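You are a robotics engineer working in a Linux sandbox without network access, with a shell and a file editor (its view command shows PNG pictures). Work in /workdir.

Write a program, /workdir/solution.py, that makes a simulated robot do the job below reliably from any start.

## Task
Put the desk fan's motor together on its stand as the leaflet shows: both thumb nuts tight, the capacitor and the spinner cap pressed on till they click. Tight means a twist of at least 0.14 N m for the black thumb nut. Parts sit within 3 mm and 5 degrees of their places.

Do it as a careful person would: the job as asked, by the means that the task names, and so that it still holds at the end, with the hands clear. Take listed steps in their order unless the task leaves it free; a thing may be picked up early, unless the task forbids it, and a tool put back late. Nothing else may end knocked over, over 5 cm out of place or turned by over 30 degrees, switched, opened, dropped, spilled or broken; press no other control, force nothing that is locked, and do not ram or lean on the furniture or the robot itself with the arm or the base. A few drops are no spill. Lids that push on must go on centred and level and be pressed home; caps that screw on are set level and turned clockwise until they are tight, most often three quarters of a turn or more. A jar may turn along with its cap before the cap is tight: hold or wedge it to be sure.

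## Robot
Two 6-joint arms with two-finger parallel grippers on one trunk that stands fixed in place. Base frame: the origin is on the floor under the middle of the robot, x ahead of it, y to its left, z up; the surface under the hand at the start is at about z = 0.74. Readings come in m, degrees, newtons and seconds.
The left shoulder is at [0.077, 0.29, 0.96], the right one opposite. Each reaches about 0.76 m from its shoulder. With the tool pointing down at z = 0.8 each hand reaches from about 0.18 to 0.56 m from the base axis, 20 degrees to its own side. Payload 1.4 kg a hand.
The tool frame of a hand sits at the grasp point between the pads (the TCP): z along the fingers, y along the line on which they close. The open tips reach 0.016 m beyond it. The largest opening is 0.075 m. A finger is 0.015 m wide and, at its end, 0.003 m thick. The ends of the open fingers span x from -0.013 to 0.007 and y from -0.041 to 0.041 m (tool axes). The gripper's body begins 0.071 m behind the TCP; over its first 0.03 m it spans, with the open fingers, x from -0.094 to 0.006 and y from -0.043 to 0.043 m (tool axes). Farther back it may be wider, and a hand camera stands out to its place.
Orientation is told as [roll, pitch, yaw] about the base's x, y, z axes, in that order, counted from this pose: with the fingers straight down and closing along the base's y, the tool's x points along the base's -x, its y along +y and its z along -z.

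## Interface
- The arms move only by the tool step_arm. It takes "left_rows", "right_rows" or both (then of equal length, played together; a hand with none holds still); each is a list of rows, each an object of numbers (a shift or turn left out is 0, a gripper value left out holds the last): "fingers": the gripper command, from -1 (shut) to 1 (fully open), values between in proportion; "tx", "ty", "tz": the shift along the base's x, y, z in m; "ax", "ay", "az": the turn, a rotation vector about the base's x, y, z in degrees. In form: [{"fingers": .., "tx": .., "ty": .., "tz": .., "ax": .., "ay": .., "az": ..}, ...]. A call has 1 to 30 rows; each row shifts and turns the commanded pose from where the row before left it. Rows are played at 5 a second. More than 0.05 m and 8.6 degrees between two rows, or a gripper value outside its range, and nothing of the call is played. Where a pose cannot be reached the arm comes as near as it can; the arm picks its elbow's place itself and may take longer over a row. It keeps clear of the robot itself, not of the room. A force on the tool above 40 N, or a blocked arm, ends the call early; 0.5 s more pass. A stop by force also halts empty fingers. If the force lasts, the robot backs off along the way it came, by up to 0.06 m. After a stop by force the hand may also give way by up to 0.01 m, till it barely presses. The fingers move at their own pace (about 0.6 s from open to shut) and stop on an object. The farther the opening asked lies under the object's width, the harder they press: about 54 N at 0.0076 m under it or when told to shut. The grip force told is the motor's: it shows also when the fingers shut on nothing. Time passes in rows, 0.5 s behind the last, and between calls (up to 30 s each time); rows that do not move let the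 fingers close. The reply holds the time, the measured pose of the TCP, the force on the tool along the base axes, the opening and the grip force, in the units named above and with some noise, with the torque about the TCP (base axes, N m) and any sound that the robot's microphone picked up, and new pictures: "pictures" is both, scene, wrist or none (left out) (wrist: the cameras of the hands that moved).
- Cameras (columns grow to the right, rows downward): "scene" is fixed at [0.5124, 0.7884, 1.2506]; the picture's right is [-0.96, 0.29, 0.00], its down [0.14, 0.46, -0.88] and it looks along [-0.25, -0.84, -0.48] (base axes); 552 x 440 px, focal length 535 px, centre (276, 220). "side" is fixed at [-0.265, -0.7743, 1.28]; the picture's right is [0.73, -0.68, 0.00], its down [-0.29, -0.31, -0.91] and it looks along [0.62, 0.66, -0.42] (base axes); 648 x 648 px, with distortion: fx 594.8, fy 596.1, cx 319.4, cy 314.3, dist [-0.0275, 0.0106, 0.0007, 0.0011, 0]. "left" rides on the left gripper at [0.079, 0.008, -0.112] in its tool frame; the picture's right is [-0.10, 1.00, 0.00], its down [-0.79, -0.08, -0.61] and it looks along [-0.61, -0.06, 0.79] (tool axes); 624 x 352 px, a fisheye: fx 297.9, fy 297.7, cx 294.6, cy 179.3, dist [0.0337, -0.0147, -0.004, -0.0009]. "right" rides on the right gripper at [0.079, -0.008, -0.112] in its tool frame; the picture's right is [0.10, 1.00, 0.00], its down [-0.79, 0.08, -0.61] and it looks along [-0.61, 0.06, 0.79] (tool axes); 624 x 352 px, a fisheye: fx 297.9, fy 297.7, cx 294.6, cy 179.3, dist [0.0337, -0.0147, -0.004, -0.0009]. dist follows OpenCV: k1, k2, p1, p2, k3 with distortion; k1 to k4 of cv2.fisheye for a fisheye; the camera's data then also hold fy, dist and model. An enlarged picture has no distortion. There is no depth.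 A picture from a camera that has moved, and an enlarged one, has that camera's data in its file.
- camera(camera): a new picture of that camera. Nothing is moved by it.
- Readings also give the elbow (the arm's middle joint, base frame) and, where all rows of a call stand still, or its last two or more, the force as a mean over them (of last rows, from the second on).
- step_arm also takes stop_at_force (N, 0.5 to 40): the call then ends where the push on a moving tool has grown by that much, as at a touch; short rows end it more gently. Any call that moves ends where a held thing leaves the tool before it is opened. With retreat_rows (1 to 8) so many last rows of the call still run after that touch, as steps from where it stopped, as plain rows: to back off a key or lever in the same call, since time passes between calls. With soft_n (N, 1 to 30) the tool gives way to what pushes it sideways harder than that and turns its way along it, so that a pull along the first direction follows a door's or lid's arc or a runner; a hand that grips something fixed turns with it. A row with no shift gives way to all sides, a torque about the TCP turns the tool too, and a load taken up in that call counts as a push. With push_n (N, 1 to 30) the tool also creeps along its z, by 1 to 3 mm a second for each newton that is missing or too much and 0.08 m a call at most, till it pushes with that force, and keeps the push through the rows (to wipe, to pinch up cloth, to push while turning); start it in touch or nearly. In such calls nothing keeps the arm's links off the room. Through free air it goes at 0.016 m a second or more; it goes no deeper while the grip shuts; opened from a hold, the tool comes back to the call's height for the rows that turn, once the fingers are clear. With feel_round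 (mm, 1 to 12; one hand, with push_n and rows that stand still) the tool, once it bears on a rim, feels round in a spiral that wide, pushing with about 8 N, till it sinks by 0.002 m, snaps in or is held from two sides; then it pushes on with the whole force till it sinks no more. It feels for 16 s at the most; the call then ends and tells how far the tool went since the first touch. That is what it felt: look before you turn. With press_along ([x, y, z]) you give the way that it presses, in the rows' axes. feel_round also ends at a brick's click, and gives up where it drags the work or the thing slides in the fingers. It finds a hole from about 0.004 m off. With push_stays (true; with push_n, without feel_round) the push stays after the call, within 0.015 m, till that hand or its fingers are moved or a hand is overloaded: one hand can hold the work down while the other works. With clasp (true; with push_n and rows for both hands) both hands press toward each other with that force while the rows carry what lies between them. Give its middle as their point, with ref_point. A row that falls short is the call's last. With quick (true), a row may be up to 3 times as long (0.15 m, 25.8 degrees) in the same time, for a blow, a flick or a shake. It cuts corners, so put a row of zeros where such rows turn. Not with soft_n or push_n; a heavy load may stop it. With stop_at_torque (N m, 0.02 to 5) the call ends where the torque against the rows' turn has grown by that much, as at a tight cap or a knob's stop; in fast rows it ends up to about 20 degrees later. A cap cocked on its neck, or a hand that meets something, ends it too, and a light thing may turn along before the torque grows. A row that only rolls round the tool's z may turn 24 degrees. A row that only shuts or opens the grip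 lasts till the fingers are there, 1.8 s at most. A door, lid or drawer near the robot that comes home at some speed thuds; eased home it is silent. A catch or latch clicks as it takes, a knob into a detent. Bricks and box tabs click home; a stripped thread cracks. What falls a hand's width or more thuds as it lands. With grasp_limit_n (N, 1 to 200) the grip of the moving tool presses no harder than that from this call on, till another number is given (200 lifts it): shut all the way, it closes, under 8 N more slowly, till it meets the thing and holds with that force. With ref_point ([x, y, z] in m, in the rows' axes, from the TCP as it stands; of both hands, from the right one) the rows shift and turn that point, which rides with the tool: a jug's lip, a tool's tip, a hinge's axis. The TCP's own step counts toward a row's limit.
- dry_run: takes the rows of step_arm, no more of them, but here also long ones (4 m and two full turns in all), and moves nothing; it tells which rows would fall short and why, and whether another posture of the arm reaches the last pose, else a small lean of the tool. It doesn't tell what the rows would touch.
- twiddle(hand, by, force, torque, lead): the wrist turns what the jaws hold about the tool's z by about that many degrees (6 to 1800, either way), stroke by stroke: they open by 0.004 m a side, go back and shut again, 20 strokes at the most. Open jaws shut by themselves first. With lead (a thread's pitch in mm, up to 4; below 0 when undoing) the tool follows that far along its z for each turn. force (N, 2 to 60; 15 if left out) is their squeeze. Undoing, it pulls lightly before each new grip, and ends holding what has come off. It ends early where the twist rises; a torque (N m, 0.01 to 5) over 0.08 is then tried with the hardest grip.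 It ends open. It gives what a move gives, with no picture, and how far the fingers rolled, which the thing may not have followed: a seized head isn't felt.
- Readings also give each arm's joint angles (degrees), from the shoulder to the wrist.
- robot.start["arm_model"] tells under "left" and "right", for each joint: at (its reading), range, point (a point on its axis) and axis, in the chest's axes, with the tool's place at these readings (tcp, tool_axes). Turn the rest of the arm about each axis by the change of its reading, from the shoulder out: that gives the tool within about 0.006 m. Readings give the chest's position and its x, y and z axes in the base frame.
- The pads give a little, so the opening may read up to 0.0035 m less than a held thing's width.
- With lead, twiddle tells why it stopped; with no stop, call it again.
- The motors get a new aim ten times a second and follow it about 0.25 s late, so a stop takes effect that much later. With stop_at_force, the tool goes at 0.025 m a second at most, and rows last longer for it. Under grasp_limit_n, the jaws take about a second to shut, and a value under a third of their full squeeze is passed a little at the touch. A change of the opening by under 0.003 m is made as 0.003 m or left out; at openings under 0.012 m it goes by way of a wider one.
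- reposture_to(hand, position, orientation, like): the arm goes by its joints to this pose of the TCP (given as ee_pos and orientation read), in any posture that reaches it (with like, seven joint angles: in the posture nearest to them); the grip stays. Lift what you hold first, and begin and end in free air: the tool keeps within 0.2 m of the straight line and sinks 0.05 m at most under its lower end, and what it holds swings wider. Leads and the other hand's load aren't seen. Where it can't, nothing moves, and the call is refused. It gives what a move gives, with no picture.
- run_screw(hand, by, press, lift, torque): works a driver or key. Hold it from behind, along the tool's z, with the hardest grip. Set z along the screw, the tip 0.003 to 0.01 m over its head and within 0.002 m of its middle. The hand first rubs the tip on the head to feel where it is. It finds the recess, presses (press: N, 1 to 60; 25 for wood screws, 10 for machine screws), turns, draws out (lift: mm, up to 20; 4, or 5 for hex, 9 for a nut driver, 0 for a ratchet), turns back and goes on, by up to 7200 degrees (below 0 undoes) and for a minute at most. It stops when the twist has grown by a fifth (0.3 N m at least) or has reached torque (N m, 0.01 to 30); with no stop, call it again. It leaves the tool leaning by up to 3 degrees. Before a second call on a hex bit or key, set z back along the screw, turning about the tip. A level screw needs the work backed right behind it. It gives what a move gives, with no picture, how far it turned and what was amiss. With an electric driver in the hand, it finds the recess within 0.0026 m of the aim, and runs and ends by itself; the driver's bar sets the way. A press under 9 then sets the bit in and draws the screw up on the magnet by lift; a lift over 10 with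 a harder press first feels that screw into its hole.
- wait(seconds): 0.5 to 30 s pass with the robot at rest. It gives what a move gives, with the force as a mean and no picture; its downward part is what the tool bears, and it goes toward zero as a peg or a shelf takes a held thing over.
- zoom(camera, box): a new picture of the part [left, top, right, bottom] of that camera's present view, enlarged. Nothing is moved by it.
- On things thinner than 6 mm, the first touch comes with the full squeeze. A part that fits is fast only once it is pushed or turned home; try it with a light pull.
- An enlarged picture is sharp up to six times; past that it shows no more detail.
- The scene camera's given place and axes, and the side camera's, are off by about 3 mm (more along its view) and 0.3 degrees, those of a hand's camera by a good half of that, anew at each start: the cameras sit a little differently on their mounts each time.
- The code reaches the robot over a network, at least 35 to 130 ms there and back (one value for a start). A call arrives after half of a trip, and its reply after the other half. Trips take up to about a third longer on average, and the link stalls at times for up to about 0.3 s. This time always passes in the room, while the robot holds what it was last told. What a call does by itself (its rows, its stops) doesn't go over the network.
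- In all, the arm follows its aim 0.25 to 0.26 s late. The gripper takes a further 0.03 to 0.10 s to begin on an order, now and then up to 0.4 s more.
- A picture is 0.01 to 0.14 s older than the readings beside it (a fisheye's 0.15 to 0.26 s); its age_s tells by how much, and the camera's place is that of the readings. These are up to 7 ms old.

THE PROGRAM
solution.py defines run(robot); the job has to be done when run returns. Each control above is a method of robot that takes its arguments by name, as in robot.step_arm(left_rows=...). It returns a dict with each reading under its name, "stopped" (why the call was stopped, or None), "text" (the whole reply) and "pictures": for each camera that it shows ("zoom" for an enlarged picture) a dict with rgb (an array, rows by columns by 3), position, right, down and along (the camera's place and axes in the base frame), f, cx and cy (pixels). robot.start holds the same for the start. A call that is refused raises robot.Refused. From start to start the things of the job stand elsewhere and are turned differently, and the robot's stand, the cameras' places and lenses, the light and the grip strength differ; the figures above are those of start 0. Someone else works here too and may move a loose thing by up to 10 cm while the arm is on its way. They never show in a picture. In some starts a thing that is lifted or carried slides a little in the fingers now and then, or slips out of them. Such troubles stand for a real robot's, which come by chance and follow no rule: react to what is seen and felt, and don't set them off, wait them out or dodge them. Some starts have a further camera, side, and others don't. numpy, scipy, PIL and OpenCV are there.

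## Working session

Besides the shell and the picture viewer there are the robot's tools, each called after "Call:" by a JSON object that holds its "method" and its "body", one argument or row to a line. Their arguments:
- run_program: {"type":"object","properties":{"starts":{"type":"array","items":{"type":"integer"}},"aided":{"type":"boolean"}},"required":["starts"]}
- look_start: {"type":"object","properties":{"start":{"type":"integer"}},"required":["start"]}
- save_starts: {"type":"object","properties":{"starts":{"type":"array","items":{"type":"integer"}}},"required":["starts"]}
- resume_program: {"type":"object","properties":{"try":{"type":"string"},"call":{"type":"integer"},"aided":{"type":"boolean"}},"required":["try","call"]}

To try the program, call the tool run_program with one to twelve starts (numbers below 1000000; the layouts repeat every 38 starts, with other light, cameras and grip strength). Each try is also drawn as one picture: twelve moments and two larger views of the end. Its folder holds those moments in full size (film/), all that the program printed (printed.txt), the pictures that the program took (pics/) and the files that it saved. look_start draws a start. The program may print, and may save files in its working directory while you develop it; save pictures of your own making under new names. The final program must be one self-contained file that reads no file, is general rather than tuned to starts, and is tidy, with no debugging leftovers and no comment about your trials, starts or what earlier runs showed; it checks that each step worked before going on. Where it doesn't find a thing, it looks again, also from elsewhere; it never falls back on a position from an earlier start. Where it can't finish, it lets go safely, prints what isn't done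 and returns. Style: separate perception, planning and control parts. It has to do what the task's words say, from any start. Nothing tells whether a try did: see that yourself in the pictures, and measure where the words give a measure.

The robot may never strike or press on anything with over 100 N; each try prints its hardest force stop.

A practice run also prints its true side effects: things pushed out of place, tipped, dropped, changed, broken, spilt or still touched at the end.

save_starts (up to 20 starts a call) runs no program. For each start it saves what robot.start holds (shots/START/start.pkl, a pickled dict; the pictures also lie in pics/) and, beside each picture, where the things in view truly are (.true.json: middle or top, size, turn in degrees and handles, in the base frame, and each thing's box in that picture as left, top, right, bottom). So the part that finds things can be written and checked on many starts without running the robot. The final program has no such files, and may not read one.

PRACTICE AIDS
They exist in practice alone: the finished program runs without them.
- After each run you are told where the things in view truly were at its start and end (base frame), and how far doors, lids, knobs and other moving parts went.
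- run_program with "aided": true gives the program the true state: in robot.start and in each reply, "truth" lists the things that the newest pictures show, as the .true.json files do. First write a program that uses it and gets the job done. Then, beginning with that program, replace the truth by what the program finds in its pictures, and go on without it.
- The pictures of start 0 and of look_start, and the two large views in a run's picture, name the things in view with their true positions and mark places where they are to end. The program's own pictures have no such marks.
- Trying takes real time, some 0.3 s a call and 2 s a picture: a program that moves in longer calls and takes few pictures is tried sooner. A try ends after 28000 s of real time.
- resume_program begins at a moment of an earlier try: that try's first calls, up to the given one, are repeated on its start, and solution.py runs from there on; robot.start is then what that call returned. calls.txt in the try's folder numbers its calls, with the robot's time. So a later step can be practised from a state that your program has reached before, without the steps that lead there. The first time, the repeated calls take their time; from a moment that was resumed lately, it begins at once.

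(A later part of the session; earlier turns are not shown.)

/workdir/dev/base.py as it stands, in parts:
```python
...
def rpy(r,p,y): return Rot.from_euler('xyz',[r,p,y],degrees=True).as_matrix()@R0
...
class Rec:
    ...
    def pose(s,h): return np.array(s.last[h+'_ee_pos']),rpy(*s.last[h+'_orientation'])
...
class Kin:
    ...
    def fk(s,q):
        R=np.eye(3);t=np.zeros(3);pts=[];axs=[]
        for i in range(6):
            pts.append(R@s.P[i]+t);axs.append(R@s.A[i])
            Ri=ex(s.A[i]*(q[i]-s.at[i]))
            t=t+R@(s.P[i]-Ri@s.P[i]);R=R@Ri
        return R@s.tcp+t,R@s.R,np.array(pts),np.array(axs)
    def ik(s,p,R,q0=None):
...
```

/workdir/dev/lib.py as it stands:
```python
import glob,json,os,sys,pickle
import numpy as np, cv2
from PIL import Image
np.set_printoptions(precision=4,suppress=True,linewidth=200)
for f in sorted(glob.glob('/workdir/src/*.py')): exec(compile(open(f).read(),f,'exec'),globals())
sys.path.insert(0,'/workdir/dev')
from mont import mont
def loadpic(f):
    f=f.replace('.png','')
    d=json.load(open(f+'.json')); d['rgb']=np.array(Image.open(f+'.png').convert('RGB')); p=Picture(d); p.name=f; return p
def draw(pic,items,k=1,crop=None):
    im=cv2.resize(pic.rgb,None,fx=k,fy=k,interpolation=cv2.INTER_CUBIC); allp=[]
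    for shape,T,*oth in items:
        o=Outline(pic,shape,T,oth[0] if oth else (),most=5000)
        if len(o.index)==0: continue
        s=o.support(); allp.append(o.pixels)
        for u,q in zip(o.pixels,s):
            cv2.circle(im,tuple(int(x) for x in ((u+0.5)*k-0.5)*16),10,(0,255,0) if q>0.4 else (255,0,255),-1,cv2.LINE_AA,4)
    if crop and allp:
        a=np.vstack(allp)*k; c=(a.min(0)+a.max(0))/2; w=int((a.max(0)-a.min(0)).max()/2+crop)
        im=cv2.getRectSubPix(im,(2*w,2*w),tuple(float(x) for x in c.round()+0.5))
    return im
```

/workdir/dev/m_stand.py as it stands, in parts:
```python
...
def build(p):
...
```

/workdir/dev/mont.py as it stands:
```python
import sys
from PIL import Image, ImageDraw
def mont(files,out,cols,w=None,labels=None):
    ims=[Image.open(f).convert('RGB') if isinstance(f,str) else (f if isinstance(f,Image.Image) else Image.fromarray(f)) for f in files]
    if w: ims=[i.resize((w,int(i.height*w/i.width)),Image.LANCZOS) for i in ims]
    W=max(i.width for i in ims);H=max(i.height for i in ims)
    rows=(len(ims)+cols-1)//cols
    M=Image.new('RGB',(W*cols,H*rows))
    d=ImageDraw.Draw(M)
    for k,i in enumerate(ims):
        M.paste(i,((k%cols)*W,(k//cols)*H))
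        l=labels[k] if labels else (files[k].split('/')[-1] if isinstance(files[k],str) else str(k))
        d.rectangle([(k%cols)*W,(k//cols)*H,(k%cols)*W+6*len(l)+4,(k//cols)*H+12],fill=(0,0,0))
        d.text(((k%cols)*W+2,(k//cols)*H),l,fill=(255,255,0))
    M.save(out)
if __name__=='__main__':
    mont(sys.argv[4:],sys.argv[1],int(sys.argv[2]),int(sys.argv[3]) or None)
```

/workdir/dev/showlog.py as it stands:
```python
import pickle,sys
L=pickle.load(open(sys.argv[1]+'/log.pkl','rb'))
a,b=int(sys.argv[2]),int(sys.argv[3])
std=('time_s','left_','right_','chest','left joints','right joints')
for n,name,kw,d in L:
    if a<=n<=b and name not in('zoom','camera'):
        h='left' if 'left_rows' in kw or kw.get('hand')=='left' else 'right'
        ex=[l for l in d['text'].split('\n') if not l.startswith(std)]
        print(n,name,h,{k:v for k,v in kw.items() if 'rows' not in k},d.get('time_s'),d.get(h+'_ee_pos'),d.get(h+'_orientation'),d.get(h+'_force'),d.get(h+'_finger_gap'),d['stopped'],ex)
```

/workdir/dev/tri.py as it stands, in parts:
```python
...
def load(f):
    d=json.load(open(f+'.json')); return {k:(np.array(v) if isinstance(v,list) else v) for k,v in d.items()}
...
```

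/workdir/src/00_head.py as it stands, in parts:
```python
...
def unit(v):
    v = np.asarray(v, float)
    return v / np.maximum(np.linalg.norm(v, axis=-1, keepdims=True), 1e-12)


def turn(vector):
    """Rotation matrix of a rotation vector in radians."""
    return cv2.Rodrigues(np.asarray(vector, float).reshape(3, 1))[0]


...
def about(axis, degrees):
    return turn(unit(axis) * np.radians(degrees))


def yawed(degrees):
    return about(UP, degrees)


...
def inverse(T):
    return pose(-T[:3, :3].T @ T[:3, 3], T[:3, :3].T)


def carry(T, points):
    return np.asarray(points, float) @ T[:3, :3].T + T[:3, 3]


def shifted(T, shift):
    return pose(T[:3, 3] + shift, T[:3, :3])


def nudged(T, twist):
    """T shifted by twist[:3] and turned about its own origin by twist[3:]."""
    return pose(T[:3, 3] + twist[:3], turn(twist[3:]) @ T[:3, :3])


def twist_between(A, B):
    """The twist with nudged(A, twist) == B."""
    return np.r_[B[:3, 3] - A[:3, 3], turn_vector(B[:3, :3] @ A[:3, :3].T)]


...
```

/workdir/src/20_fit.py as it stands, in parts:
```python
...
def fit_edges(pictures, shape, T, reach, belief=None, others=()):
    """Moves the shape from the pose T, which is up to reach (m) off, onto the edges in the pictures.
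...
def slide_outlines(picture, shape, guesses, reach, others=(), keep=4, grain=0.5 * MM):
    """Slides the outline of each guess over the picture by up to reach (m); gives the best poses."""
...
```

```bash
cd /workdir && cat > dev/cal1.py <<'E'
from m_stand import *
from base import Kin, rpy
par=pickle.load(open('dev/stand2.pkl','rb'))[0]
par.update(x1=85,hy=55,po=25.5,sh=31)
sh=build(par)
out={}
for s in sys.argv[1:]:
    D=f'runs/007_start{s}/'; L=pickle.load(open(D+'log.pkl','rb'))
    st=[t for t in L[0][3]['truth'] if t['name']=='blue motor stand'][0]
    T0=pose([*st['centre'][:2],0.74],yawed(st['yaw']))@pose([-0.0125,0,0])
    files=sorted(glob.glob(D+'pics/*_zoom.png')); k=0; last=None; rec=[]; prev=None
    for n,name,kw,d in L:
        if name=='zoom':
            h=kw['camera']; p=loadpic(files[k]); k+=1
            pos=np.array(last[h+'_ee_pos']); R=rpy(*last[h+'_orientation'])
            az=np.arctan2(pos[1]-(0.3 if h=='left' else -0.3),pos[0]-0.06)
            C=pose(pos,about([-np.sin(az),np.cos(az),0],3.5))@pose(-pos)
            T=inverse(C)@T0
            gs=[pose(p.eye+(T[:3,3]-p.eye)*s_,yawed(a)@T[:3,:3]) for s_ in (0.92,0.96,1,1.04,1.08) for a in (-4,0,4)]
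            c=slide_outlines(p,sh,gs,0.05,grain=0.001)
            f=max([fit_edges([p],sh,g,0.004) for g in c],key=lambda f:f.score)
            f=fit_edges([p],sh,f.pose,0.001)
            rec.append(dict(h=h,file=p.name,pos=pos,R=R,q=np.array(last[h+'_joint angles'])[Kin.J],qprev=np.array(prev[h+'_joint angles'])[Kin.J],cam=p.pose,T=f.pose,score=f.score,share=f.share,info=f.information))
            print(s,h,round(f.score,2),round(f.share,2),twist_between(T0,f.pose)*np.r_[[1000]*3,[57.3]*3])
        else: prev=last; last=d
    pickle.dump(dict(T0=T0,rec=rec,model=L[0][3]['arm_model'],start=L[0][3]),open(f'dev/cal_{s}.pkl','wb'))
E
export OMP_NUM_THREADS=1; (python3 dev/cal1.py 0 2 6 > /tmp/a.txt & python3 dev/cal1.py 12 17 34 > /tmp/b.txt; wait); cat /tmp/a.txt /tmp/b.txt | awk '{printf "%s %s %s %s", $1,substr($2,1,1),$3,$4; gsub(/[\[\]]/,""); for(i=5;i<=NF;i++) printf " %.1f",$i; printf "\n"}' | paste - - 
```

```text
0 l 0.78 1.0 9.3 -29.2 22.9 -3.1 -3.8 -0.8	0 l 0.77 1.0 11.2 -27.6 21.9 -3.4 -4.0 -0.6
0 l 0.78 1.0 7.4 -29.3 29.6 -3.3 -4.3 -1.0	0 l 0.75 1.0 17.6 -10.5 13.9 -1.5 -5.3 -0.7
0 l 0.75 1.0 14.3 -22.3 16.0 -3.0 -4.9 -0.7	0 l 0.74 1.0 17.1 -14.9 17.8 -2.2 -5.4 -0.7
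0 l 0.73 1.0 8.9 -25.6 31.9 -3.1 -4.5 -0.8	0 l 0.77 1.0 13.1 -28.1 14.1 -3.4 -4.3 -0.8
0 l 0.5 0.75 46.2 -67.1 45.9 -16.7 -11.7 -0.8	0 l 0.78 1.0 3.3 -21.9 7.8 -3.2 -2.9 -0.4
0 l 0.72 0.95 0.9 -31.0 4.5 -4.2 -2.4 -0.7	0 r 0.7 1.0 4.5 11.1 13.4 2.3 -2.0 0.6
0 r 0.66 1.0 5.4 11.9 12.5 2.4 -1.9 0.1	0 r 0.71 1.0 2.0 18.7 14.0 3.2 -1.4 0.5
0 r 0.73 1.0 2.6 6.9 15.3 2.2 -2.1 0.7	0 r 0.71 1.0 6.2 3.3 13.4 1.8 -2.0 -0.1
0 r 0.69 1.0 5.1 10.8 9.5 2.3 -1.9 0.2	0 r 0.68 1.0 3.2 17.4 6.5 3.2 -1.4 0.1
0 r 0.69 1.0 -1.1 22.6 11.1 3.8 -0.9 -0.2	0 r 0.78 1.0 6.6 15.2 8.8 3.0 -1.4 -0.8
0 r 0.71 0.99 3.2 27.1 5.2 3.8 -1.4 -0.2	0 r 0.74 1.0 -3.1 27.7 9.0 4.4 -0.4 -0.3
2 l 0.74 0.97 -10.1 7.3 -9.4 0.6 3.6 1.0	2 l 0.72 0.99 -5.3 7.0 -17.2 0.6 3.7 0.9
2 l 0.77 0.99 -7.5 8.8 -6.8 0.8 3.1 0.9	2 l 0.8 0.96 -4.9 14.1 -7.8 1.2 3.0 1.0
2 l 0.75 0.98 -9.7 7.1 -5.8 0.3 3.4 1.2	2 l 0.81 0.98 -8.1 8.9 -8.4 0.7 3.3 0.9
2 l 0.77 0.99 -5.0 11.7 -12.2 0.9 2.5 1.0	2 l 0.76 0.96 -3.5 11.4 -8.2 1.0 3.0 1.5
2 l 0.76 0.97 -4.9 8.7 -3.9 0.9 3.1 1.4	2 l 0.73 0.96 -5.3 10.8 -8.1 1.1 2.9 1.2
2 l 0.76 0.88 -1.8 10.6 -2.0 0.8 2.9 1.2	2 r 0.74 0.99 -9.8 3.2 2.4 1.1 1.4 2.7
2 r 0.76 0.96 -12.3 2.1 -1.1 1.1 2.5 2.7	2 r 0.75 0.99 -10.4 -2.7 0.6 0.9 2.5 2.4
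2 r 0.79 1.0 -14.5 -6.5 -8.5 -0.6 3.8 2.2	2 r 0.76 1.0 -11.1 -5.7 -4.1 0.5 3.5 2.3
2 r 0.76 0.99 -13.7 -4.8 0.3 0.7 3.9 1.7	2 r 0.77 1.0 -10.3 5.1 -4.5 1.0 2.4 2.5
2 r 0.75 0.99 -9.7 0.7 -2.3 1.2 3.7 1.9	2 r 0.75 1.0 -12.4 3.2 -1.0 1.1 2.8 2.3
2 r 0.72 1.0 -4.8 9.2 9.2 2.0 0.9 1.7	2 r 0.77 0.98 -13.9 9.6 1.7 2.2 3.2 1.6
6 l 0.71 1.0 -14.1 10.3 7.8 0.5 4.2 -1.2	6 l 0.74 0.99 -8.3 13.4 10.8 1.0 4.0 -1.2
6 l 0.73 0.97 -8.6 16.9 4.2 1.3 4.1 -1.1	6 l 0.73 0.97 -16.4 14.3 -6.2 0.9 4.6 -0.7
6 l 0.76 0.99 -11.9 13.6 -12.9 1.3 4.0 -1.3	6 l 0.73 0.98 -13.5 16.3 4.3 2.0 4.0 -1.0
6 l 0.71 0.96 -8.3 12.4 11.9 0.7 3.9 -0.7	6 l 0.8 1.0 -5.3 19.8 4.8 2.4 3.1 -1.0
6 l 0.75 0.99 -11.8 19.0 0.2 2.1 3.9 -0.7	6 l 0.78 0.99 -8.4 18.8 3.1 2.5 3.4 -1.0
6 l 0.77 1.0 -12.8 19.6 4.5 1.8 3.8 -0.9	6 r 0.7 1.0 2.6 11.3 9.4 1.5 -1.9 1.1
6 r 0.69 1.0 0.3 12.4 8.7 1.5 -1.5 1.2	6 r 0.7 1.0 0.9 18.0 12.6 2.3 -1.5 1.2
6 r 0.72 1.0 -1.5 18.8 14.7 2.5 -1.4 1.1	6 r 0.72 1.0 6.6 10.1 11.8 1.5 -2.2 0.9
6 r 0.72 0.99 -4.0 23.3 9.6 2.8 -0.4 1.2	6 r 0.62 1.0 4.9 10.2 18.0 1.3 -2.4 0.9
6 r 0.69 1.0 3.3 13.6 16.9 1.6 -2.1 1.2	6 r 0.7 1.0 7.4 -1.2 2.8 0.6 -3.0 0.6
6 r 0.75 1.0 1.6 17.1 11.0 2.4 -1.7 1.1	6 r 0.69 0.93 -3.7 20.4 10.3 2.6 -0.9 1.0
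12 l 0.77 1.0 1.9 -0.0 -2.8 0.5 -0.9 -0.6	12 l 0.75 1.0 0.5 -4.7 -1.1 0.2 -1.1 -0.9
12 l 0.79 1.0 6.0 -7.2 2.7 -0.2 -1.2 -0.8	12 l 0.74 1.0 8.3 -4.6 -0.5 -0.3 -1.9 -0.4
12 l 0.81 1.0 2.6 -10.6 2.3 -0.7 -1.1 -0.8	12 l 0.8 1.0 -0.3 1.1 -3.2 1.0 -1.1 -0.7
12 l 0.81 1.0 -0.2 -1.0 -1.4 0.9 -1.2 -0.9	12 l 0.77 1.0 0.5 -2.3 -2.1 0.6 -1.5 -0.9
12 l 0.74 0.98 4.0 -3.1 1.1 0.3 -1.6 -0.8	12 l 0.77 0.99 -2.4 -0.3 -0.3 0.7 -0.9 -0.7
12 l 0.74 1.0 1.2 -3.5 -2.4 0.0 -1.0 -0.8	12 r 0.77 1.0 8.9 8.8 6.6 -0.1 -4.0 1.8
12 r 0.74 1.0 4.7 16.8 15.7 1.0 -3.4 1.8	12 r 0.77 1.0 6.3 13.2 11.8 0.4 -3.1 1.7
12 r 0.76 1.0 6.1 9.3 8.9 0.2 -3.1 1.2	12 r 0.73 1.0 4.5 10.3 6.2 0.4 -3.0 2.1
12 r 0.76 1.0 4.2 17.1 11.8 0.9 -2.9 2.3	12 r 0.75 1.0 5.1 12.7 4.5 1.2 -3.0 2.4
12 r 0.81 0.98 0.1 14.8 8.2 1.0 -2.2 2.7	12 r 0.68 1.0 3.7 16.6 8.7 1.7 -3.0 2.4
12 r 0.77 1.0 8.4 8.1 3.5 0.1 -3.5 2.2	12 r 0.7 1.0 1.9 16.3 5.3 1.6 -2.9 2.7
17 l 0.77 1.0 8.5 -18.6 15.5 -3.6 -3.6 3.3	17 l 0.75 1.0 15.0 -2.2 17.3 -1.5 -4.0 3.4
17 l 0.78 1.0 18.5 -3.5 5.4 -0.5 -2.9 3.3	17 l 0.74 1.0 9.6 -1.3 -1.7 0.7 -2.0 2.8
17 l 0.77 0.99 10.7 -6.8 2.6 -0.1 -2.6 2.8	17 l 0.71 1.0 7.1 -18.5 10.7 -3.5 -4.6 2.5
17 l 0.67 1.0 20.6 -6.9 12.3 -0.9 -3.0 3.3	17 l 0.72 1.0 17.7 -7.7 4.1 -0.3 -3.1 3.2
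17 l 0.7 1.0 10.4 3.0 8.4 -0.0 -1.9 2.6	17 l 0.69 1.0 12.7 6.1 14.7 -0.3 -2.4 2.8
17 l 0.69 1.0 13.4 15.9 3.0 1.2 -2.0 2.9	17 r 0.74 0.99 -1.6 -1.6 -8.2 -1.0 -1.2 3.7
17 r 0.75 1.0 2.9 0.3 -2.5 -1.3 -0.3 3.8	17 r 0.69 1.0 5.8 1.8 1.3 -2.5 0.3 3.7
17 r 0.71 1.0 9.0 6.4 0.7 -1.7 -0.9 3.4	17 r 0.74 1.0 -3.1 10.2 -0.6 0.0 -1.2 3.1
17 r 0.7 1.0 -7.7 9.4 -2.0 0.1 -0.2 4.0	17 r 0.72 1.0 -3.0 -4.0 -5.7 -1.9 -0.0 3.8
17 r 0.71 0.99 -4.7 -4.3 -6.5 -1.7 0.2 3.6	17 r 0.71 0.98 -3.6 2.4 -5.8 -0.4 -0.9 3.4
17 r 0.74 0.98 -7.2 -0.7 -6.5 -1.8 0.5 4.0	17 r 0.69 1.0 5.9 -3.8 -3.0 -1.2 -0.9 3.6
34 l 0.75 1.0 5.3 -6.9 6.4 -2.4 -0.5 4.4	34 l 0.72 1.0 8.4 -8.5 10.5 -2.9 0.1 4.3
34 l 0.69 1.0 15.4 5.5 4.1 -0.3 0.1 4.7	34 l 0.79 0.99 9.0 -6.8 8.4 -2.4 -0.9 4.4
34 l 0.73 1.0 16.5 -5.4 15.4 -2.8 0.0 4.0	34 l 0.73 1.0 6.3 -8.1 10.7 -2.3 0.9 3.6
34 l 0.74 1.0 -4.8 -0.9 3.3 -1.5 1.4 3.9	34 l 0.75 1.0 3.1 -4.4 8.9 -1.9 1.7 3.5
34 l 0.71 1.0 3.6 2.5 5.9 -1.9 1.9 3.4	34 l 0.72 1.0 10.0 1.9 3.0 0.1 1.4 4.2
34 l 0.74 1.0 0.3 -6.6 5.4 -1.4 0.1 4.4	34 r 0.75 1.0 -3.6 6.5 -0.9 0.5 2.8 -0.1
34 r 0.74 1.0 -2.2 4.7 -5.1 0.2 2.9 -0.1	34 r 0.74 0.99 -7.3 0.5 -4.8 -0.7 2.7 -0.6
34 r 0.73 0.98 -8.0 -1.4 -6.4 -0.9 2.7 -0.7	34 r 0.75 1.0 -5.5 2.5 0.2 0.4 2.8 -0.8
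34 r 0.74 1.0 -2.3 -4.7 -6.4 -0.2 2.7 -0.5	34 r 0.7 0.98 -7.3 -3.0 -3.5 0.3 3.3 -1.1
34 r 0.77 0.99 -2.8 -5.5 -2.0 -0.2 2.6 -0.6	34 r 0.84 1.0 -6.1 -6.1 -1.8 0.2 3.0 -1.0
34 r 0.8 1.0 -8.3 -5.9 -3.3 0.2 3.1 -1.0	34 r 0.79 1.0 0.2 -15.8 -5.5 -0.8 2.2 -0.4
```

```bash
cd /workdir && cat > dev/cal2.py <<'E'
from lib import *
from base import Kin, rpy
from scipy.optimize import least_squares
def fkT(K,q):
    p,R,pts,axs=K.fk(q); return pose(p,R),pts,axs
def gravity(K,q):
    T,pts,axs=fkT(K,q)
    cs=[(1.3,(pts[1]+pts[2])/2,1),(1.0,(pts[2]+pts[3])/2,2),(0.45,(pts[3]+pts[4])/2,3),(0.4,pts[4]*0.3+pts[5]*0.7,4),(0.75,carry(T,[-0.035,0,-0.1]),5)]
    tau=np.zeros(6)
    for m,c,l in cs:
        for j in range(l+1): tau[j]+=np.cross(c-pts[j],[0,0,-9.81*m])@axs[j]
    return tau
def load(s):
    d=pickle.load(open(f'dev/cal_{s}.pkl','rb')); Ks={h:Kin(d['model'][h]) for h in('left','right')}
    d['rec']=[r for r in d['rec'] if r['score']>0.6]
    for r in d['rec']:
        K=Ks[r['h']]; r['q2']=K.ik(r['pos'],r['R'],r['q'])[0]; r['tau']=gravity(K,r['q2']); r['X']=inverse(pose(r['pos'],r['R']))@r['cam']; r['M']=inverse(r['cam'])@r['T']
    return d,Ks
def fit(s,feat,sig,verbose=False,floor=(0.0004,0.1)):
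    d,Ks=load(s); nf=len(sig); n=12+nf
    def pred(x,r):
        o=3+(n if r['h']=='right' else 0); y=x[o:o+n]
        q=r['q2']+y[:6]+feat(r)@y[12:]
        return fkT(Ks[r['h']],q)[0]@r['X']@pose(y[6:9]*0.001,turn(np.radians(y[9:12])))@r['M']
    def T0(x): return nudged(d['T0'],np.r_[x[:2]*0.001,0,0,0,np.radians(x[2])])
    for r in d['rec']:
        C=np.linalg.inv(r['info'])+np.diag([floor[0]**2]*3+[np.radians(floor[1])**2]*3); r['W']=np.linalg.cholesky(np.linalg.inv(C)).T
    prior=np.r_[0.5,0.5,0.4,np.tile(np.r_[[2.0]*6,[2]*3,[0.25]*3,sig],2)]
    def res(x): return np.r_[np.concatenate([r['W']@twist_between(T0(x),pred(x,r)) for r in d['rec']]),x/prior]
    sol=least_squares(res,np.zeros(3+2*n),method='lm'); x=sol.x
    E=np.array([twist_between(T0(x),pred(x,r))*np.r_[[1000]*3,[57.3]*3] for r in d['rec']])
    sd=np.sqrt(np.diag(np.linalg.inv(sol.jac.T@sol.jac)))
    np.set_printoptions(precision=2)
    print(s,'chi',round(2*sol.cost),'rms',np.sqrt((E**2).mean(0)),'stand',x[:3])
    if verbose:
        print('   L',x[3:9],x[9:15],x[15:3+n]);print('   R',x[3+n:9+n],x[9+n:15+n],x[15+n:])
    return x,sd,E,d
if __name__=='__main__':
    S=[0,2,6,12,17,34]
    print('offsets only')
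    for s in S: fit(s,lambda r:np.zeros((6,0)),[],True)
    print('gravity')
    for s in S: x,sd,E,d=fit(s,lambda r:np.diag(r['tau'])[:,1:5],[0.3,0.3,1,1],True)
    print(sd)
E
python3 dev/cal2.py
```

```text
offsets only
0 chi 1348 rms [1.59 1.54 1.34 0.17 0.26 0.16] stand [-10.2    2.18   1.39]
   L [-0.84  0.27  1.6   2.9   1.02  1.19] [ 0.69  2.98 -0.68  0.24 -0.12 -0.16] []
   R [ 0.68  0.65 -0.28  2.71  1.63 -1.27] [-1.02 -0.65  3.67 -0.22 -0.18 -0.11] []
2 chi 665 rms [0.79 0.73 0.94 0.22 0.38 0.17] stand [ 6.37 -3.05 -0.05]
   L [ 0.86 -0.08  0.8  -3.31  0.81 -0.58] [-1.7   3.83 -3.35 -0.11  0.16  0.23] []
   R [ 0.43 -0.44  0.85 -2.73  2.44  2.2 ] [ 2.86  0.2  -0.27 -0.2  -0.17 -0.23] []
6 chi 1256 rms [1.05 1.06 1.24 0.38 0.29 0.17] stand [ 2.05 -9.9  -2.89]
   L [ 2.27 -0.16  0.71 -4.29  1.03  0.06] [-0.86 -2.72  3.54 -0.19  0.17  0.12] []
   R [-2.22  0.02  0.79  1.61  0.66  1.65] [ 0.83 -1.03  4.08 -0.09 -0.17 -0.14] []
12 chi 691 rms [1.27 1.23 0.89 0.24 0.21 0.17] stand [-3.7  -1.28 -0.14]
   L [-0.74  0.41 -0.13  1.04 -0.73 -0.19] [ 1.11 -0.58 -1.07 -0.12  0.02 -0.04] []
   R [-1.32  0.65  0.27  1.79 -0.89  1.47] [-0.3  -0.11 -2.13 -0.08  0.12  0.14] []
17 chi 1440 rms [1.72 1.36 1.13 0.32 0.3  0.17] stand [-5.    9.19  1.68]
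   L [-2.02  1.07 -0.41  3.21 -0.78 -3.47] [-0.83 -1.17  1.02  0.07 -0.03  0.12] []
   R [ 0.75  0.02  1.04 -1.64 -0.7   3.16] [ 1.37  3.11 -6.9   0.   -0.06 -0.07] []
34 chi 557 rms [0.99 0.82 0.72 0.19 0.25 0.17] stand [0.92 5.3  0.56]
   L [-0.59  0.06  0.82  0.33  0.33 -4.62] [-0.47  0.15 -0.3   0.12  0.04  0.13] []
   R [ 1.17 -0.55  1.19 -2.96  1.   -0.19] [ 1.25 -1.93 -8.04 -0.12  0.03 -0.  ] []
gravity
0 chi 925 rms [1.15 1.62 0.93 0.22 0.22 0.17] stand [-6.87  1.22  1.31]
   L [-0.94  2.06 -3.31  4.59  0.99  1.  ] [ 0.66 -2.6   2.99 -0.08 -0.08 -0.13] [-0.09  0.36  0.72  1.17]
   R [ 0.42  1.83 -0.31  2.85  1.68 -1.45] [-1.42 -1.79  4.88 -0.34 -0.19 -0.12] [-0.09 -0.16  0.69 -0.13]
2 chi 403 rms [0.77 0.65 0.54 0.21 0.32 0.18] stand [ 3.52 -0.95  0.19]
   L [ 0.92 -2.9   2.64 -3.24  0.77 -0.33] [-1.59 -0.06  0.65 -0.17  0.19  0.23] [ 0.14 -0.14  0.63  1.82]
   R [ 0.88 -1.51  0.5  -2.99  2.48  2.39] [ 2.63  0.66 -0.4  -0.16 -0.16 -0.21] [ 0.08  0.18 -0.09  0.2 ]
6 chi 815 rms [1.02 1.1  0.88 0.33 0.26 0.17] stand [ 0.79 -5.54 -2.25]
   L [ 2.02 -3.18  3.22 -4.89  1.14  0.47] [-0.42 -4.18  4.74 -0.16  0.09  0.05] [ 0.16 -0.13  0.36  0.48]
   R [-1.62  0.58 -0.97  1.8   0.75  1.59] [ 0.74 -1.92  4.93 -0.06 -0.15 -0.12] [-0.02  0.18  0.47 -0.93]
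12 chi 522 rms [0.73 1.25 0.83 0.23 0.15 0.17] stand [-3.97 -0.73 -0.2 ]
   L [-0.76  0.43  0.52  1.13 -0.75 -0.27] [ 1.35 -1.14 -0.41 -0.15  0.04 -0.03] [-0.02 -0.13  1.64  0.62]
   R [-1.24  0.55  1.39  1.73 -0.86  1.59] [-0.22 -0.74 -1.52 -0.08  0.1   0.13] [ 0.   -0.22  0.39 -0.07]
17 chi 898 rms [1.15 1.36 1.03 0.27 0.27 0.18] stand [-3.78  5.33  1.12]
   L [-1.58  2.19 -0.62  3.87 -0.64 -3.6 ] [-0.6  -3.78  3.99  0.04  0.02  0.15] [-0.06 -0.28  1.41 -0.49]
   R [ 0.34 -2.08  2.19 -1.67 -0.77  3.3 ] [ 1.51  0.49 -4.11 -0.03 -0.11 -0.11] [ 0.11 -0.09  0.7   1.45]
34 chi 398 rms [0.84 0.83 0.48 0.2  0.17 0.16] stand [-0.04  3.6   0.37]
   L [-0.32 -0.14 -0.13  0.55  0.39 -4.55] [-0.39 -1.35  0.9   0.07  0.04  0.13] [0.02 0.1  0.43 0.05]
   R [ 1.04 -2.66  2.35 -3.08  0.99 -0.12] [ 1.2  -3.33 -5.98 -0.    0.04  0.  ] [ 0.13 -0.09  0.48  1.17]
[0.36 0.41 0.07 0.07 0.18 0.54 0.14 0.05 0.25 0.58 0.66 0.55 0.05 0.15 0.19 0.01 0.1  0.16 0.31 0.06 0.23 0.6  0.13 0.05 0.25 0.59 0.52 0.55 0.05 0.15 0.19 0.01 0.11 0.15 0.22]
```

```bash
cd /workdir && cat > dev/cal3.py <<'E'
from cal2 import *
def fit2(s,feat,sig,floor=(0.0003,0.1),stand=(0.5,0.4),base=1e-3,foc=0.01):
    d,Ks=load(s); nf=len(sig); n=13+nf
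    def pred(x,r):
        o=9+(n if r['h']=='right' else 0); y=x[o:o+n]
        q=r['q2']+y[:6]+r['F']@y[13:]
        M=r['M'].copy(); M[2,3]*=1+y[12]
        return pose(x[3:6]*0.001,turn(np.radians(x[6:9])))@fkT(Ks[r['h']],q)[0]@r['X']@pose(y[6:9]*0.001,turn(np.radians(y[9:12])))@M
    def T0(x): return nudged(d['T0'],np.r_[x[:2]*0.001,0,0,0,np.radians(x[2])])
    for r in d['rec']:
        r['F']=feat(r)
        C=np.linalg.inv(r['info'])+np.diag([floor[0]**2]*3+[np.radians(floor[1])**2]*3); r['W']=np.linalg.cholesky(np.linalg.inv(C)).T
    prior=np.r_[stand[0],stand[0],stand[1],[base]*3,[base*0.1]*3,np.tile(np.r_[[2.0]*6,[2]*3,[0.25]*3,foc,sig],2)]
    def res(x): return np.r_[np.concatenate([r['W']@twist_between(T0(x),pred(x,r)) for r in d['rec']]),x/prior]
    x=np.zeros(len(prior))
    for it in range(3):
        r0=res(x); J=np.array([(res(x+1e-3*p*e)-r0)/(1e-3*p) for p,e in zip(prior,np.eye(len(x)))]).T
        x=x-np.linalg.lstsq(J,r0,rcond=None)[0]
    r0=res(x); H=J.T@J
    ev=r0@r0+np.linalg.slogdet(H)[1]+2*np.log(prior).sum()
    E=np.array([twist_between(T0(x),pred(x,r))*np.r_[[1000]*3,[57.3]*3] for r in d['rec']])
    return x,ev,r0@r0,E,n,np.sqrt(np.diag(np.linalg.inv(H)))
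S=[0,2,6,12,17,34]
g=lambda r:np.diag(r['tau'])[:,1:5]; gs=[0.3,0.3,1,1]
sets={
'none':(lambda r:np.zeros((6,0)),[],{}),
'grav':(g,gs,{}),
'grav+base':(g,gs,dict(base=4)),
'grav+dir':(lambda r:np.c_[g(r),np.diag(np.sign(r['q']-r['qprev']))],gs+[0.2]*6,{}),
'grav+sign':(lambda r:np.c_[g(r),np.diag(np.tanh(r['tau']/0.05))[:,3:]],gs+[0.3]*3,{}),
'grav+scale':(lambda r:np.c_[g(r),np.diag(np.radians(r['q']-[20,30,80,50,90,0]))],gs+[0.7]*6,{}),
'grav+dir+sign':(lambda r:np.c_[g(r),np.diag(np.sign(r['q']-r['qprev'])),np.diag(np.tanh(r['tau']/0.05))[:,3:]],gs+[0.2]*6+[0.3]*3,{}),
}
if __name__=='__main__':
  np.set_printoptions(precision=2)
  for name in sys.argv[1:]:
    f,sig,kw=sets[name]; R=[fit2(s,f,sig,**kw) for s in S]
    print(name,'ev',[round(r[1]) for r in R],'chi',[round(r[2]) for r in R],'rms',np.sqrt((np.vstack([r[3] for r in R])**2).mean(0)))
    X=np.array([r[0][9+k*r[4]:9+(k+1)*r[4]] for r in R for k in (0,1)]); X[:,12]*=100
    print('  mean',X.mean(0)); print('  std ',X.std(0)); print('  stand',np.array([r[0][:9] for r in R]).std(0))
E
export OMP_NUM_THREADS=1; (python3 dev/cal3.py none grav grav+base grav+dir > /tmp/a.txt & python3 dev/cal3.py grav+sign grav+scale grav+dir+sign > /tmp/b.txt; wait); cat /tmp/a.txt /tmp/b.txt
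```

```text
none ev [1963, 965, 1682, 1144, 2013, 848] chi [1806, 804, 1519, 984, 1847, 686] rms [1.14 1.06 0.88 0.28 0.32 0.17]
  mean [-0.15  0.19  0.61 -0.1   0.44 -0.05  0.23  0.26 -1.61 -0.07 -0.02 -0.    0.13]
  std  [1.42 0.36 0.54 2.47 1.03 2.19 1.2  2.02 3.24 0.15 0.12 0.13 0.91]
  stand [5.97 7.22 1.58 0.   0.   0.   0.   0.   0.  ]
grav ev [1461, 700, 1240, 925, 1367, 680] chi [1269, 502, 1042, 732, 1163, 482] rms [0.87 1.06 0.74 0.27 0.25 0.17]
  mean [-0.09 -0.51  0.86  0.08  0.46  0.01  0.25 -1.94  0.33 -0.11 -0.01 -0.    0.21  0.03 -0.07  0.71  0.61]
  std  [1.2  1.67 1.47 2.96 1.04 2.22 1.17 1.71 2.48 0.09 0.11 0.13 0.84 0.08 0.18 0.5  0.76]
  stand [4.02 4.29 1.25 0.   0.   0.   0.   0.   0.  ]
grav+base ev [866, 450, 482, 567, 679, 447] chi [656, 235, 266, 357, 457, 231] rms [0.66 0.74 0.49 0.12 0.14 0.15]
  mean [-0.04 -0.05  0.77  0.31  0.24  0.1   0.25 -0.92 -0.09 -0.03 -0.01  0.    0.06  0.04 -0.07  0.62  0.96]
  std  [1.72 0.38 1.05 2.67 1.05 2.24 0.97 1.67 2.37 0.11 0.09 0.08 0.44 0.02 0.12 0.39 0.49]
  stand [0.11 0.06 0.78 6.96 3.6  1.64 0.15 0.22 1.  ]
grav+dir ev [1102, 609, 1053, 635, 1005, 523] chi [859, 355, 803, 386, 745, 273] rms [0.68 0.75 0.64 0.25 0.26 0.12]
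  mean [-0.09 -0.3   0.45  0.08  0.46 -0.03  0.21 -1.55  0.15 -0.13  0.02  0.02  0.2   0.03 -0.03  0.69  0.68 -0.12 -0.04  0.    0.01  0.   -0.01]
  std  [1.15 1.97 1.63 3.03 1.05 2.22 1.17 1.41 2.43 0.11 0.11 0.12 0.9  0.1  0.2  0.52 0.86 0.03 0.07 0.05 0.06 0.06 0.05]
  stand [3.62 3.51 1.15 0.   0.   0.   0.   0.   0.  ]
grav+sign ev [1401, 644, 1220, 889, 1307, 620] chi [1197, 433, 1010, 681, 1086, 406] rms [0.82 1.01 0.73 0.27 0.24 0.17]
  mean [-0.07 -0.47  0.83 -0.02  0.47  0.03  0.15 -1.8   0.48 -0.09 -0.01  0.    0.13  0.03 -0.06  0.6   0.39  0.1   0.02  0.19]
  std  [1.2  1.74 1.56 2.85 1.05 2.23 1.12 1.62 2.43 0.11 0.11 0.13 0.92 0.08 0.16 0.52 0.85 0.42 0.16 0.26]
  stand [3.82 4.12 1.23 0.   0.   0.   0.   0.   0.  ]
grav+scale ev [1127, 704, 1041, 845, 1182, 548] chi [899, 469, 804, 617, 939, 313] rms [0.76 0.84 0.7  0.26 0.26 0.2 ]
  mean [-0.08  0.38  0.01 -0.14  0.45 -0.01  0.28 -1.38 -0.24 -0.09 -0.01  0.    0.2  -0.04  0.08  0.71  0.36 -0.26  0.46  0.01  0.23 -0.13 -0.06]
  std  [0.94 1.99 2.24 2.75 1.07 2.2  1.32 1.67 2.56 0.12 0.12 0.15 0.76 0.11 0.26 0.79 1.01 0.72 0.73 0.47 1.09 0.65 0.1 ]
  stand [3.39 2.64 1.07 0.   0.   0.   0.   0.   0.  ]
grav+dir+sign ev [1015, 585, 1035, 583, 986, 475] chi [761, 317, 774, 321, 710, 209] rms [0.59 0.7  0.63 0.25 0.24 0.11]
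  mean [-0.09 -0.19  0.39 -0.05  0.45 -0.03  0.11 -1.3   0.14 -0.11  0.02  0.03  0.17  0.02 -0.01  0.5   0.49 -0.13 -0.03 -0.    0.02  0.01 -0.02  0.13  0.03  0.02]
  std  [1.16 1.99 1.78 2.89 1.05 2.21 1.18 1.3  2.55 0.11 0.1  0.11 0.92 0.09 0.2  0.4  1.31 0.04 0.06 0.06 0.06 0.05 0.04 0.47 0.17 0.21]
  stand [3.33 3.46 1.18 0.   0.   0.   0.   0.   0.  ]
```

```bash
cd /workdir && python3 - <<'E'
import pickle,numpy as np
for s in [0,2,6,12,17,34]:
    d=pickle.load(open(f'dev/cal_{s}.pkl','rb'))['start']; print(d['chest position'],d['chest axes'],d['arm_model']['left']['point'][0],d['arm_model']['right']['point'][0],d['pictures']['left']['f'],d['pictures']['right']['f'])
E
cat > dev/cal4.py <<'E'
from cal2 import *
def fit3(s,P):
    d,Ks=load(s)
    per=np.r_[P['off'],[P['he']]*3,[P['her']]*3,P['foc'],P['grav'],P['dir'],P['sign'],[P['ab']]*3,[P['abr']]*2,[P['link']]*3,P['scale'],[P['twist']]*4]; n=len(per)
    prior=np.r_[0.4,0.4,0.3,P['base'],np.tile(per,2)]+1e-5
    def pred(x,r):
        o=9+(n if r['h']=='right' else 0); y=x[o:o+n]; K=Ks[r['h']]
        q=r['q2']+y[:6]+np.r_[0,y[13:17],0]*r['tau']+y[17:23]*np.sign(r['q']-r['qprev'])+np.r_[0,0,0,y[23:26]]*np.tanh(r['tau']/0.05)+y[34:40]*np.radians(r['q']-[20,30,80,50,90,0])
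        M=r['M'].copy(); M[2,3]*=1+y[12]
        T,pts,axs=fkT(K,q)
        T=shifted(T,0.001*(y[31]*unit(pts[2]-pts[1])+y[32]*unit(pts[3]-pts[2])+y[33]*axs[1]))
        for k,(pt,ax) in enumerate([(pts[1],np.cross(axs[0],axs[1])),(pts[2],unit(pts[3]-pts[2])),(pts[2],np.cross(axs[1],unit(pts[3]-pts[2]))),(pts[5],np.cross(axs[4],axs[5]))]):
            T=pose(pt,about(ax,y[40+k]))@pose(-pt)@T
        T=pose(pts[0]+y[26:29]*0.001,turn(np.radians([y[29],y[30],0])))@pose(-pts[0])@T
        return pose(x[3:6]*0.001,turn(np.radians(x[6:9])))@T@r['X']@pose(y[6:9]*0.001,turn(np.radians(y[9:12])))@M
    def T0(x): return nudged(d['T0'],np.r_[x[:2]*0.001,0,0,0,np.radians(x[2])])
    for r in d['rec']:
        C=np.linalg.inv(r['info'])+np.diag([P['fl'][0]**2]*3+[np.radians(P['fl'][1])**2]*3); r['W']=np.linalg.cholesky(np.linalg.inv(C)).T
    def res(z): x=z*prior; return np.r_[np.concatenate([r['W']@twist_between(T0(x),pred(x,r)) for r in d['rec']]),z]
    z=np.zeros(len(prior)); act=np.flatnonzero(prior>1e-4); I=np.eye(len(z))
    for it in range(2):
        r0=res(z); J=np.array([(res(z+1e-3*I[k])-r0)/1e-3 for k in act]).T
        z[act]-=np.linalg.lstsq(J,r0,rcond=None)[0]
    z[act]-=np.linalg.lstsq(J,res(z),rcond=None)[0]
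    r0=res(z); x=z*prior
    ev=r0@r0+np.linalg.slogdet(J.T@J)[1]-2*sum(np.linalg.slogdet(r['W'])[1] for r in d['rec'])+len(d['rec'])*6*14
    E=np.array([twist_between(T0(x),pred(x,r))*np.r_[[1000]*3,[57.3]*3] for r in d['rec']])
    return x,ev,r0@r0,E,n
S=[0,2,6,12,17,34]
P0=dict(off=[1.5,0.6,1,3,1.2,2.5],he=2,her=0.2,foc=0.005,grav=[0.06,0.15,0.8,1],dir=[0.12,0.05,0.05,0.05,0.05,0.05],sign=[0.3,0.2,0.2],ab=0,abr=0,link=0,scale=[0]*6,twist=0,base=[0]*6,fl=(0.0003,0.1))
V={'none':{},'base':dict(base=[5,5,2,.2,.2,1]),'armbase':dict(ab=5,abr=0.2),'link':dict(link=4),'scale':dict(scale=[1]*6),'twist':dict(twist=0.5),
'baseflat':dict(base=[5,5,0,0,0,1]),'all':dict(base=[5,5,2,.2,.2,1],ab=2,abr=0.2,link=2,scale=[0.5]*6,twist=0.3)}
if __name__=='__main__':
  np.set_printoptions(precision=2)
  for name in sys.argv[1:]:
    R=[fit3(s,{**P0,**V[name]}) for s in S]
    print(name,'ev',[round(r[1]) for r in R],'chi',[round(r[2]) for r in R],'rms',np.sqrt((np.vstack([r[3] for r in R])**2).mean(0)))
    X=np.array([r[0][9+k*r[4]:9+(k+1)*r[4]] for r in R for k in (0,1)]); X[:,12]*=100
    if name in('all','baseflat'):
        print('  mean',X.mean(0)); print('  std ',X.std(0)); print(np.array([r[0][:9] for r in R]))
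E
export OMP_NUM_THREADS=1; (python3 dev/cal4.py none base armbase link scale > /tmp/a.txt & python3 dev/cal4.py twist baseflat all > /tmp/b.txt; wait); cat /tmp/a.txt /tmp/b.txt
```

```text
[-0.0001, 0.0001, 0.9599] [[1.0, 0.0004, 0.0], [-0.0004, 1.0, 0.0], [0.0, 0.0, 1.0]] [0.06, 0.3, -0.0409] [0.06, -0.3, -0.0409] 297.9 297.9
[-0.0, 0.0, 0.9601] [[1.0, 0.0004, 0.0], [-0.0004, 1.0, 0.0], [0.0, 0.0, 1.0]] [0.06, 0.3, -0.0409] [0.06, -0.3, -0.0409] 297.9 297.9
[0.0001, -0.0, 0.96] [[1.0, 0.0004, 0.0], [-0.0004, 1.0, 0.0], [0.0, 0.0, 1.0]] [0.06, 0.3, -0.0409] [0.06, -0.3, -0.0409] 297.9 297.9
[-0.0, 0.0001, 0.96] [[1.0, 0.0004, 0.0], [-0.0004, 1.0, 0.0], [0.0, 0.0, 1.0]] [0.06, 0.3, -0.0409] [0.06, -0.3, -0.0409] 297.9 297.9
[-0.0, -0.0001, 0.9602] [[1.0, 0.0, 0.0], [0.0, 1.0, 0.0], [0.0, 0.0, 1.0]] [0.06, 0.3, -0.0409] [0.06, -0.3, -0.0409] 297.9 297.9
[0.0, 0.0, 0.9602] [[1.0, 0.0004, 0.0], [-0.0004, 1.0, 0.0], [0.0, 0.0, 1.0]] [0.06, 0.3, -0.0409] [0.06, -0.3, -0.0409] 297.9 297.9
none ev [1105, 609, 1123, 569, 1053, 465] chi [907, 400, 923, 367, 834, 254] rms [0.64 0.74 0.67 0.27 0.26 0.12]
base ev [603, 307, 359, 377, 413, 305] chi [390, 83, 143, 159, 176, 78] rms [0.39 0.4  0.4  0.11 0.12 0.07]
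armbase ev [585, 328, 364, 353, 377, 307] chi [367, 98, 142, 130, 134, 73] rms [0.37 0.37 0.39 0.11 0.11 0.07]
link ev [1045, 510, 869, 564, 757, 432] chi [826, 282, 647, 341, 513, 199] rms [0.57 0.74 0.71 0.22 0.19 0.11]
scale ev [982, 569, 955, 560, 916, 433] chi [742, 316, 709, 316, 651, 177] rms [0.56 0.6  0.67 0.26 0.25 0.15]
twist ev [1081, 587, 939, 513, 938, 458] chi [860, 356, 716, 289, 694, 223] rms [0.57 0.65 0.69 0.24 0.24 0.12]
baseflat ev [637, 365, 496, 478, 507, 349] chi [429, 147, 286, 266, 277, 128] rms [0.43 0.47 0.56 0.19 0.18 0.09]
  mean [-0.09 -0.36  0.42 -0.06  0.44 -0.05  0.21 -1.37  0.36 -0.12 -0.    0.    0.03  0.03  0.01  0.51  0.46 -0.11 -0.03  0.    0.01  0.01 -0.01  0.12  0.07  0.03  0.    0.    0.    0.    0.    0.    0.
  0.    0.    0.    0.    0.    0.    0.    0.    0.    0.    0.  ]
  std  [1.76 0.3  0.66 2.5  1.08 2.22 1.14 1.47 2.78 0.1  0.1  0.09 0.38 0.03 0.09 0.3  0.96 0.03 0.05 0.03 0.03 0.03 0.04 0.42 0.11 0.15 0.   0.   0.   0.   0.   0.   0.   0.   0.   0.   0.   0.   0.
 0.   0.   0.   0.   0.  ]
[[-0.09 -0.03  0.26 14.77  5.11  0.    0.    0.   -1.18]
 [ 0.06 -0.02 -0.   -9.9   2.62  0.    0.    0.    0.2 ]
 [ 0.02  0.02 -0.33 -3.42 -2.37  0.    0.    0.    2.94]
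 [-0.04 -0.01 -0.04  6.45  1.23  0.    0.    0.    0.21]
 [-0.03 -0.    0.17  5.06  0.02  0.    0.    0.   -2.16]
 [ 0.01  0.01  0.02 -1.75 -2.22  0.    0.    0.   -0.96]]
all ev [538, 340, 366, 370, 396, 340] chi [274, 62, 93, 100, 100, 54] rms [0.29 0.29 0.34 0.1  0.1  0.06]
  mean [-0.01  0.14  0.19  0.    0.23  0.09  0.24 -0.62 -0.14 -0.05 -0.02 -0.01  0.12  0.02  0.04  0.51  0.25 -0.12 -0.02 -0.01  0.01 -0.01 -0.01  0.1   0.06  0.03  0.55  0.06 -0.61  0.03 -0.26  0.01  0.01
 -0.41  0.09  0.17  0.07  0.09 -0.08 -0.03  0.04 -0.02 -0.02 -0.01]
  std  [1.41 0.17 0.39 2.4  1.08 2.28 0.94 1.05 2.1  0.08 0.08 0.07 0.29 0.03 0.09 0.38 0.25 0.02 0.04 0.02 0.03 0.02 0.04 0.22 0.05 0.09 1.1  1.13 0.64 0.18 0.12 0.95 1.01 1.43 0.12 0.2  0.15 0.26 0.16
 0.04 0.13 0.11 0.11 0.08]
[[-0.11 -0.03  0.23 16.82  4.64 -2.15 -0.02 -0.01 -0.97]
 [ 0.02 -0.02  0.04 -2.34  2.78 -0.7  -0.01 -0.51  0.29]
 [-0.02  0.02 -0.28  3.48 -2.96 -2.27 -0.01 -0.47  2.32]
 [-0.08 -0.01 -0.08 12.39  0.79 -1.23 -0.03 -0.37  0.32]
 [-0.06 -0.01  0.13  8.86  0.89 -0.94  0.11 -0.23 -1.7 ]
 [-0.02  0.01  0.03  2.72 -1.69 -0.07 -0.   -0.34 -0.81]]
```

```bash
cd /workdir && cat dev/e3.py dev/e1.py; python3 dev/showlog.py 004_start0 0 64 | cut -c1-220
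```

```text
def run(robot):
    r=Rec(robot); T={}
    for t in robot.start['truth']: T.setdefault(t['name'],[]).append(t)
    K={h:Kin(robot.start['arm_model'][h]) for h in ('left','right')}
    cmd={h:r.pose(h) for h in K}; rng=np.random.default_rng(0); data=[]
    def Q(h): return K[h].ik(*r.pose(h),np.array(r.last[h+'_joint angles'])[Kin.J])[0]
    def play(h,qs,hold=0,**kw):
        rows=[]
        for q in qs:
            p,R=K[h].fk(q)[:2]; p0,Rc=cmd[h]; rows+=r.rows(p-p0,rv(R@Rc.T)); cmd[h]=(p,R)
        rows+=[{}]*hold
        for i in range(0,len(rows),30):
            rep=r.call('step_arm',**{h+'_rows':rows[i:i+30]},**kw)
            if 'reach' in rep['text'] or rep['stopped']: print('SHORT',rep['text'].split('\n')[-1],rep['stopped']); cmd[h]=r.pose(h); return
    def goq(h,q,hold=1):
        q0=K[h].ik(*cmd[h],Q(h))[0]; n=int(np.ceil(np.abs(q-q0).max()/6))+1
        play(h,[q0+(q-q0)*(i+1)/n for i in range(n)],hold)
    def zoom(h,c,rad,dist):
        p,R=r.pose(h); cp=p+R@CAMP[h]; s=-1 if h=='right' else 1
        pic=dict(robot.start['pictures'][h]); R0_=rpy(*robot.start[h+'_orientation'])
        for k in('right','down','along'): pic[k]=R@R0_.T@pic[k]
        pic['position']=cp
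        u=project(pic,c)[0]+[0,12]; w=max(45,298*rad/dist+22)
        r.call('zoom',camera=h,box=[int(b) for b in [max(0,u[0]-w),max(0,u[1]-w),min(624,u[0]+w),min(352,u[1]+w)]])
    try:
        goq('right',K['right'].ik(np.array([0.3,-0.35,0.98]),R0)[0])
        h='left'
        q0=K[h].ik(np.array([0.40,0.06,0.87]),tool_R(-35,0))[0]; goq(h,q0)
        def rec(tag,qc): data.append((tag,qc.copy(),Q(h),r.pose(h)[0],np.r_[r.last[h+'_force'],r.last[h+'_moment']]))
        # single-joint staircases, all joints together
        qc=q0.copy()
        for sgn,n in ((1,8),(-1,14),(1,10)):
            for i in range(n):
                qc=qc+sgn*np.array([.15,.2,.2,.2,.2,.2]); play(h,[qc]); rec('stair',qc)
        for i in range(12):
            qc=q0+rng.normal(size=6)*0.5; d=np.array([1.2,1.5,1.5,1.5,1.5,1.5])
            play(h,[qc+d,qc+d,qc+d*0.66,qc+d*0.33,qc]); rec('same',qc)
        for i in range(12):
            qc=q0+rng.normal(size=6)*0.5; d=np.array([1.2,1.5,1.5,1.5,1.5,1.5])
            play(h,[qc+d*a for a in (1,1,-.75,-.75,.55,.55,-.4,-.4,.25,.25,-.12,0)]); rec('dither',qc)
        for i in range(16):
            qc=q0+rng.normal(size=6)*1.0; play(h,[qc]); rec('jump',qc)
            if i%4==0: r.call('wait',seconds=2); rec('waited',qc)
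        pickle.dump(data,open('fric.pkl','wb'))
        # fingers
        goq(h,K[h].ik(np.array([0.40,0.10,0.90]),tool_R(-30,0))[0])
        for f in (1,0.4,-0.2,-0.7,-1):
            play(h,[],0); r.call('step_arm',left_rows=[{'fingers':f}]+[{}]*4); r.call('zoom',camera=h,box=[150,90,440,352]); print(r.n,'finger',f,r.last[h+'_finger_gap'])
        r.call('zoom',camera=h,box=[245,110,345,210])
        r.call('step_arm',left_rows=[{'fingers':-0.2}]+[{}]*4)
        for yaw,tilt in ((0,0),(-90,0),(-45,0)):
            goq(h,K[h].ik(np.array([0.36,0.30,0.90]),tool_R(yaw,tilt))[0])
            u=project(robot.start['pictures']['scene'],np.array([0.38,0.30,0.95]))[0]
            r.call('zoom',camera='scene',box=[int(u[0]-62),int(u[1]-50),int(u[0]+62),int(u[1]+50)]); print(r.n,'side of hand')
        r.call('step_arm',left_rows=[{'fingers':1}]+[{}]*4)
        for n,k in (('black thumb nut',1),('white spinner cap',0),('yellow run capacitor',0)):
            c=np.array(sorted(T[n],key=lambda t:t['tilt'])[k]['centre'])
            for yaw,tilt in ((0,25),(-80,30),(70,30)):
                p,R=look_pose(h,c,0.22,yaw,tilt); q,e=K[h].ik(p,R)
                if e<1e-3: goq(h,q); zoom(h,c,0.02,0.22); print(r.n,n,yaw)
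    finally: r.save()
def run(robot):
    r=Rec(robot); print(os.getcwd(), os.listdir('.'))
    try:
        def show(tag,h='left'):
            print(tag,r.last['time_s'],r.last[h+'_ee_pos'],r.last[h+'_orientation'],r.last[h+'_force'],r.last[h+'_moment'],r.last[h+'_joint angles'])
        show('start')
        rep=r.step('right',[0,-0.2,0]); print(rep['text']); show('R','right')
        rep=r.step('left',[0,0,0],n=2); show('zero')
        rep=r.step('left',[0,0,0],n=2); show('zero')
        rep=r.step('left',[0.08,-0.15,-0.09]); show('move'); print(rep['text'])
        rep=r.step('left',[0,0,0],n=2); show('zero')
        for ax in range(3):
            for sgn in (1,-1):
                for i in range(8):
                    d=np.zeros(3); d[ax]=sgn*0.001
                    r.step('left',d); show(f'ax{ax} {sgn}')
        rep=r.call('camera',camera='left'); print(rep['text'], rep.keys())
        r.call('zoom',camera='left',box=[170,10,420,260])
        r.step('left',[0,0,0],fingers=-1,n=1,pictures='both')
        r.call('zoom',camera='left',box=[220,100,370,250])
        print(r.call('dry_run',left_rows=[dict(tx=0.3),dict(tx=0.3)]))
    finally: r.save()Traceback (most recent call last):
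  File "/workdir/dev/showlog.py", line 2, in <module>
    L=pickle.load(open(sys.argv[1]+'/log.pkl','rb'))
                  ~~~~^^^^^^^^^^^^^^^^^^^^^^^^^^^^^
FileNotFoundError: [Errno 2] No such file or directory: '004_start0/log.pkl'
```

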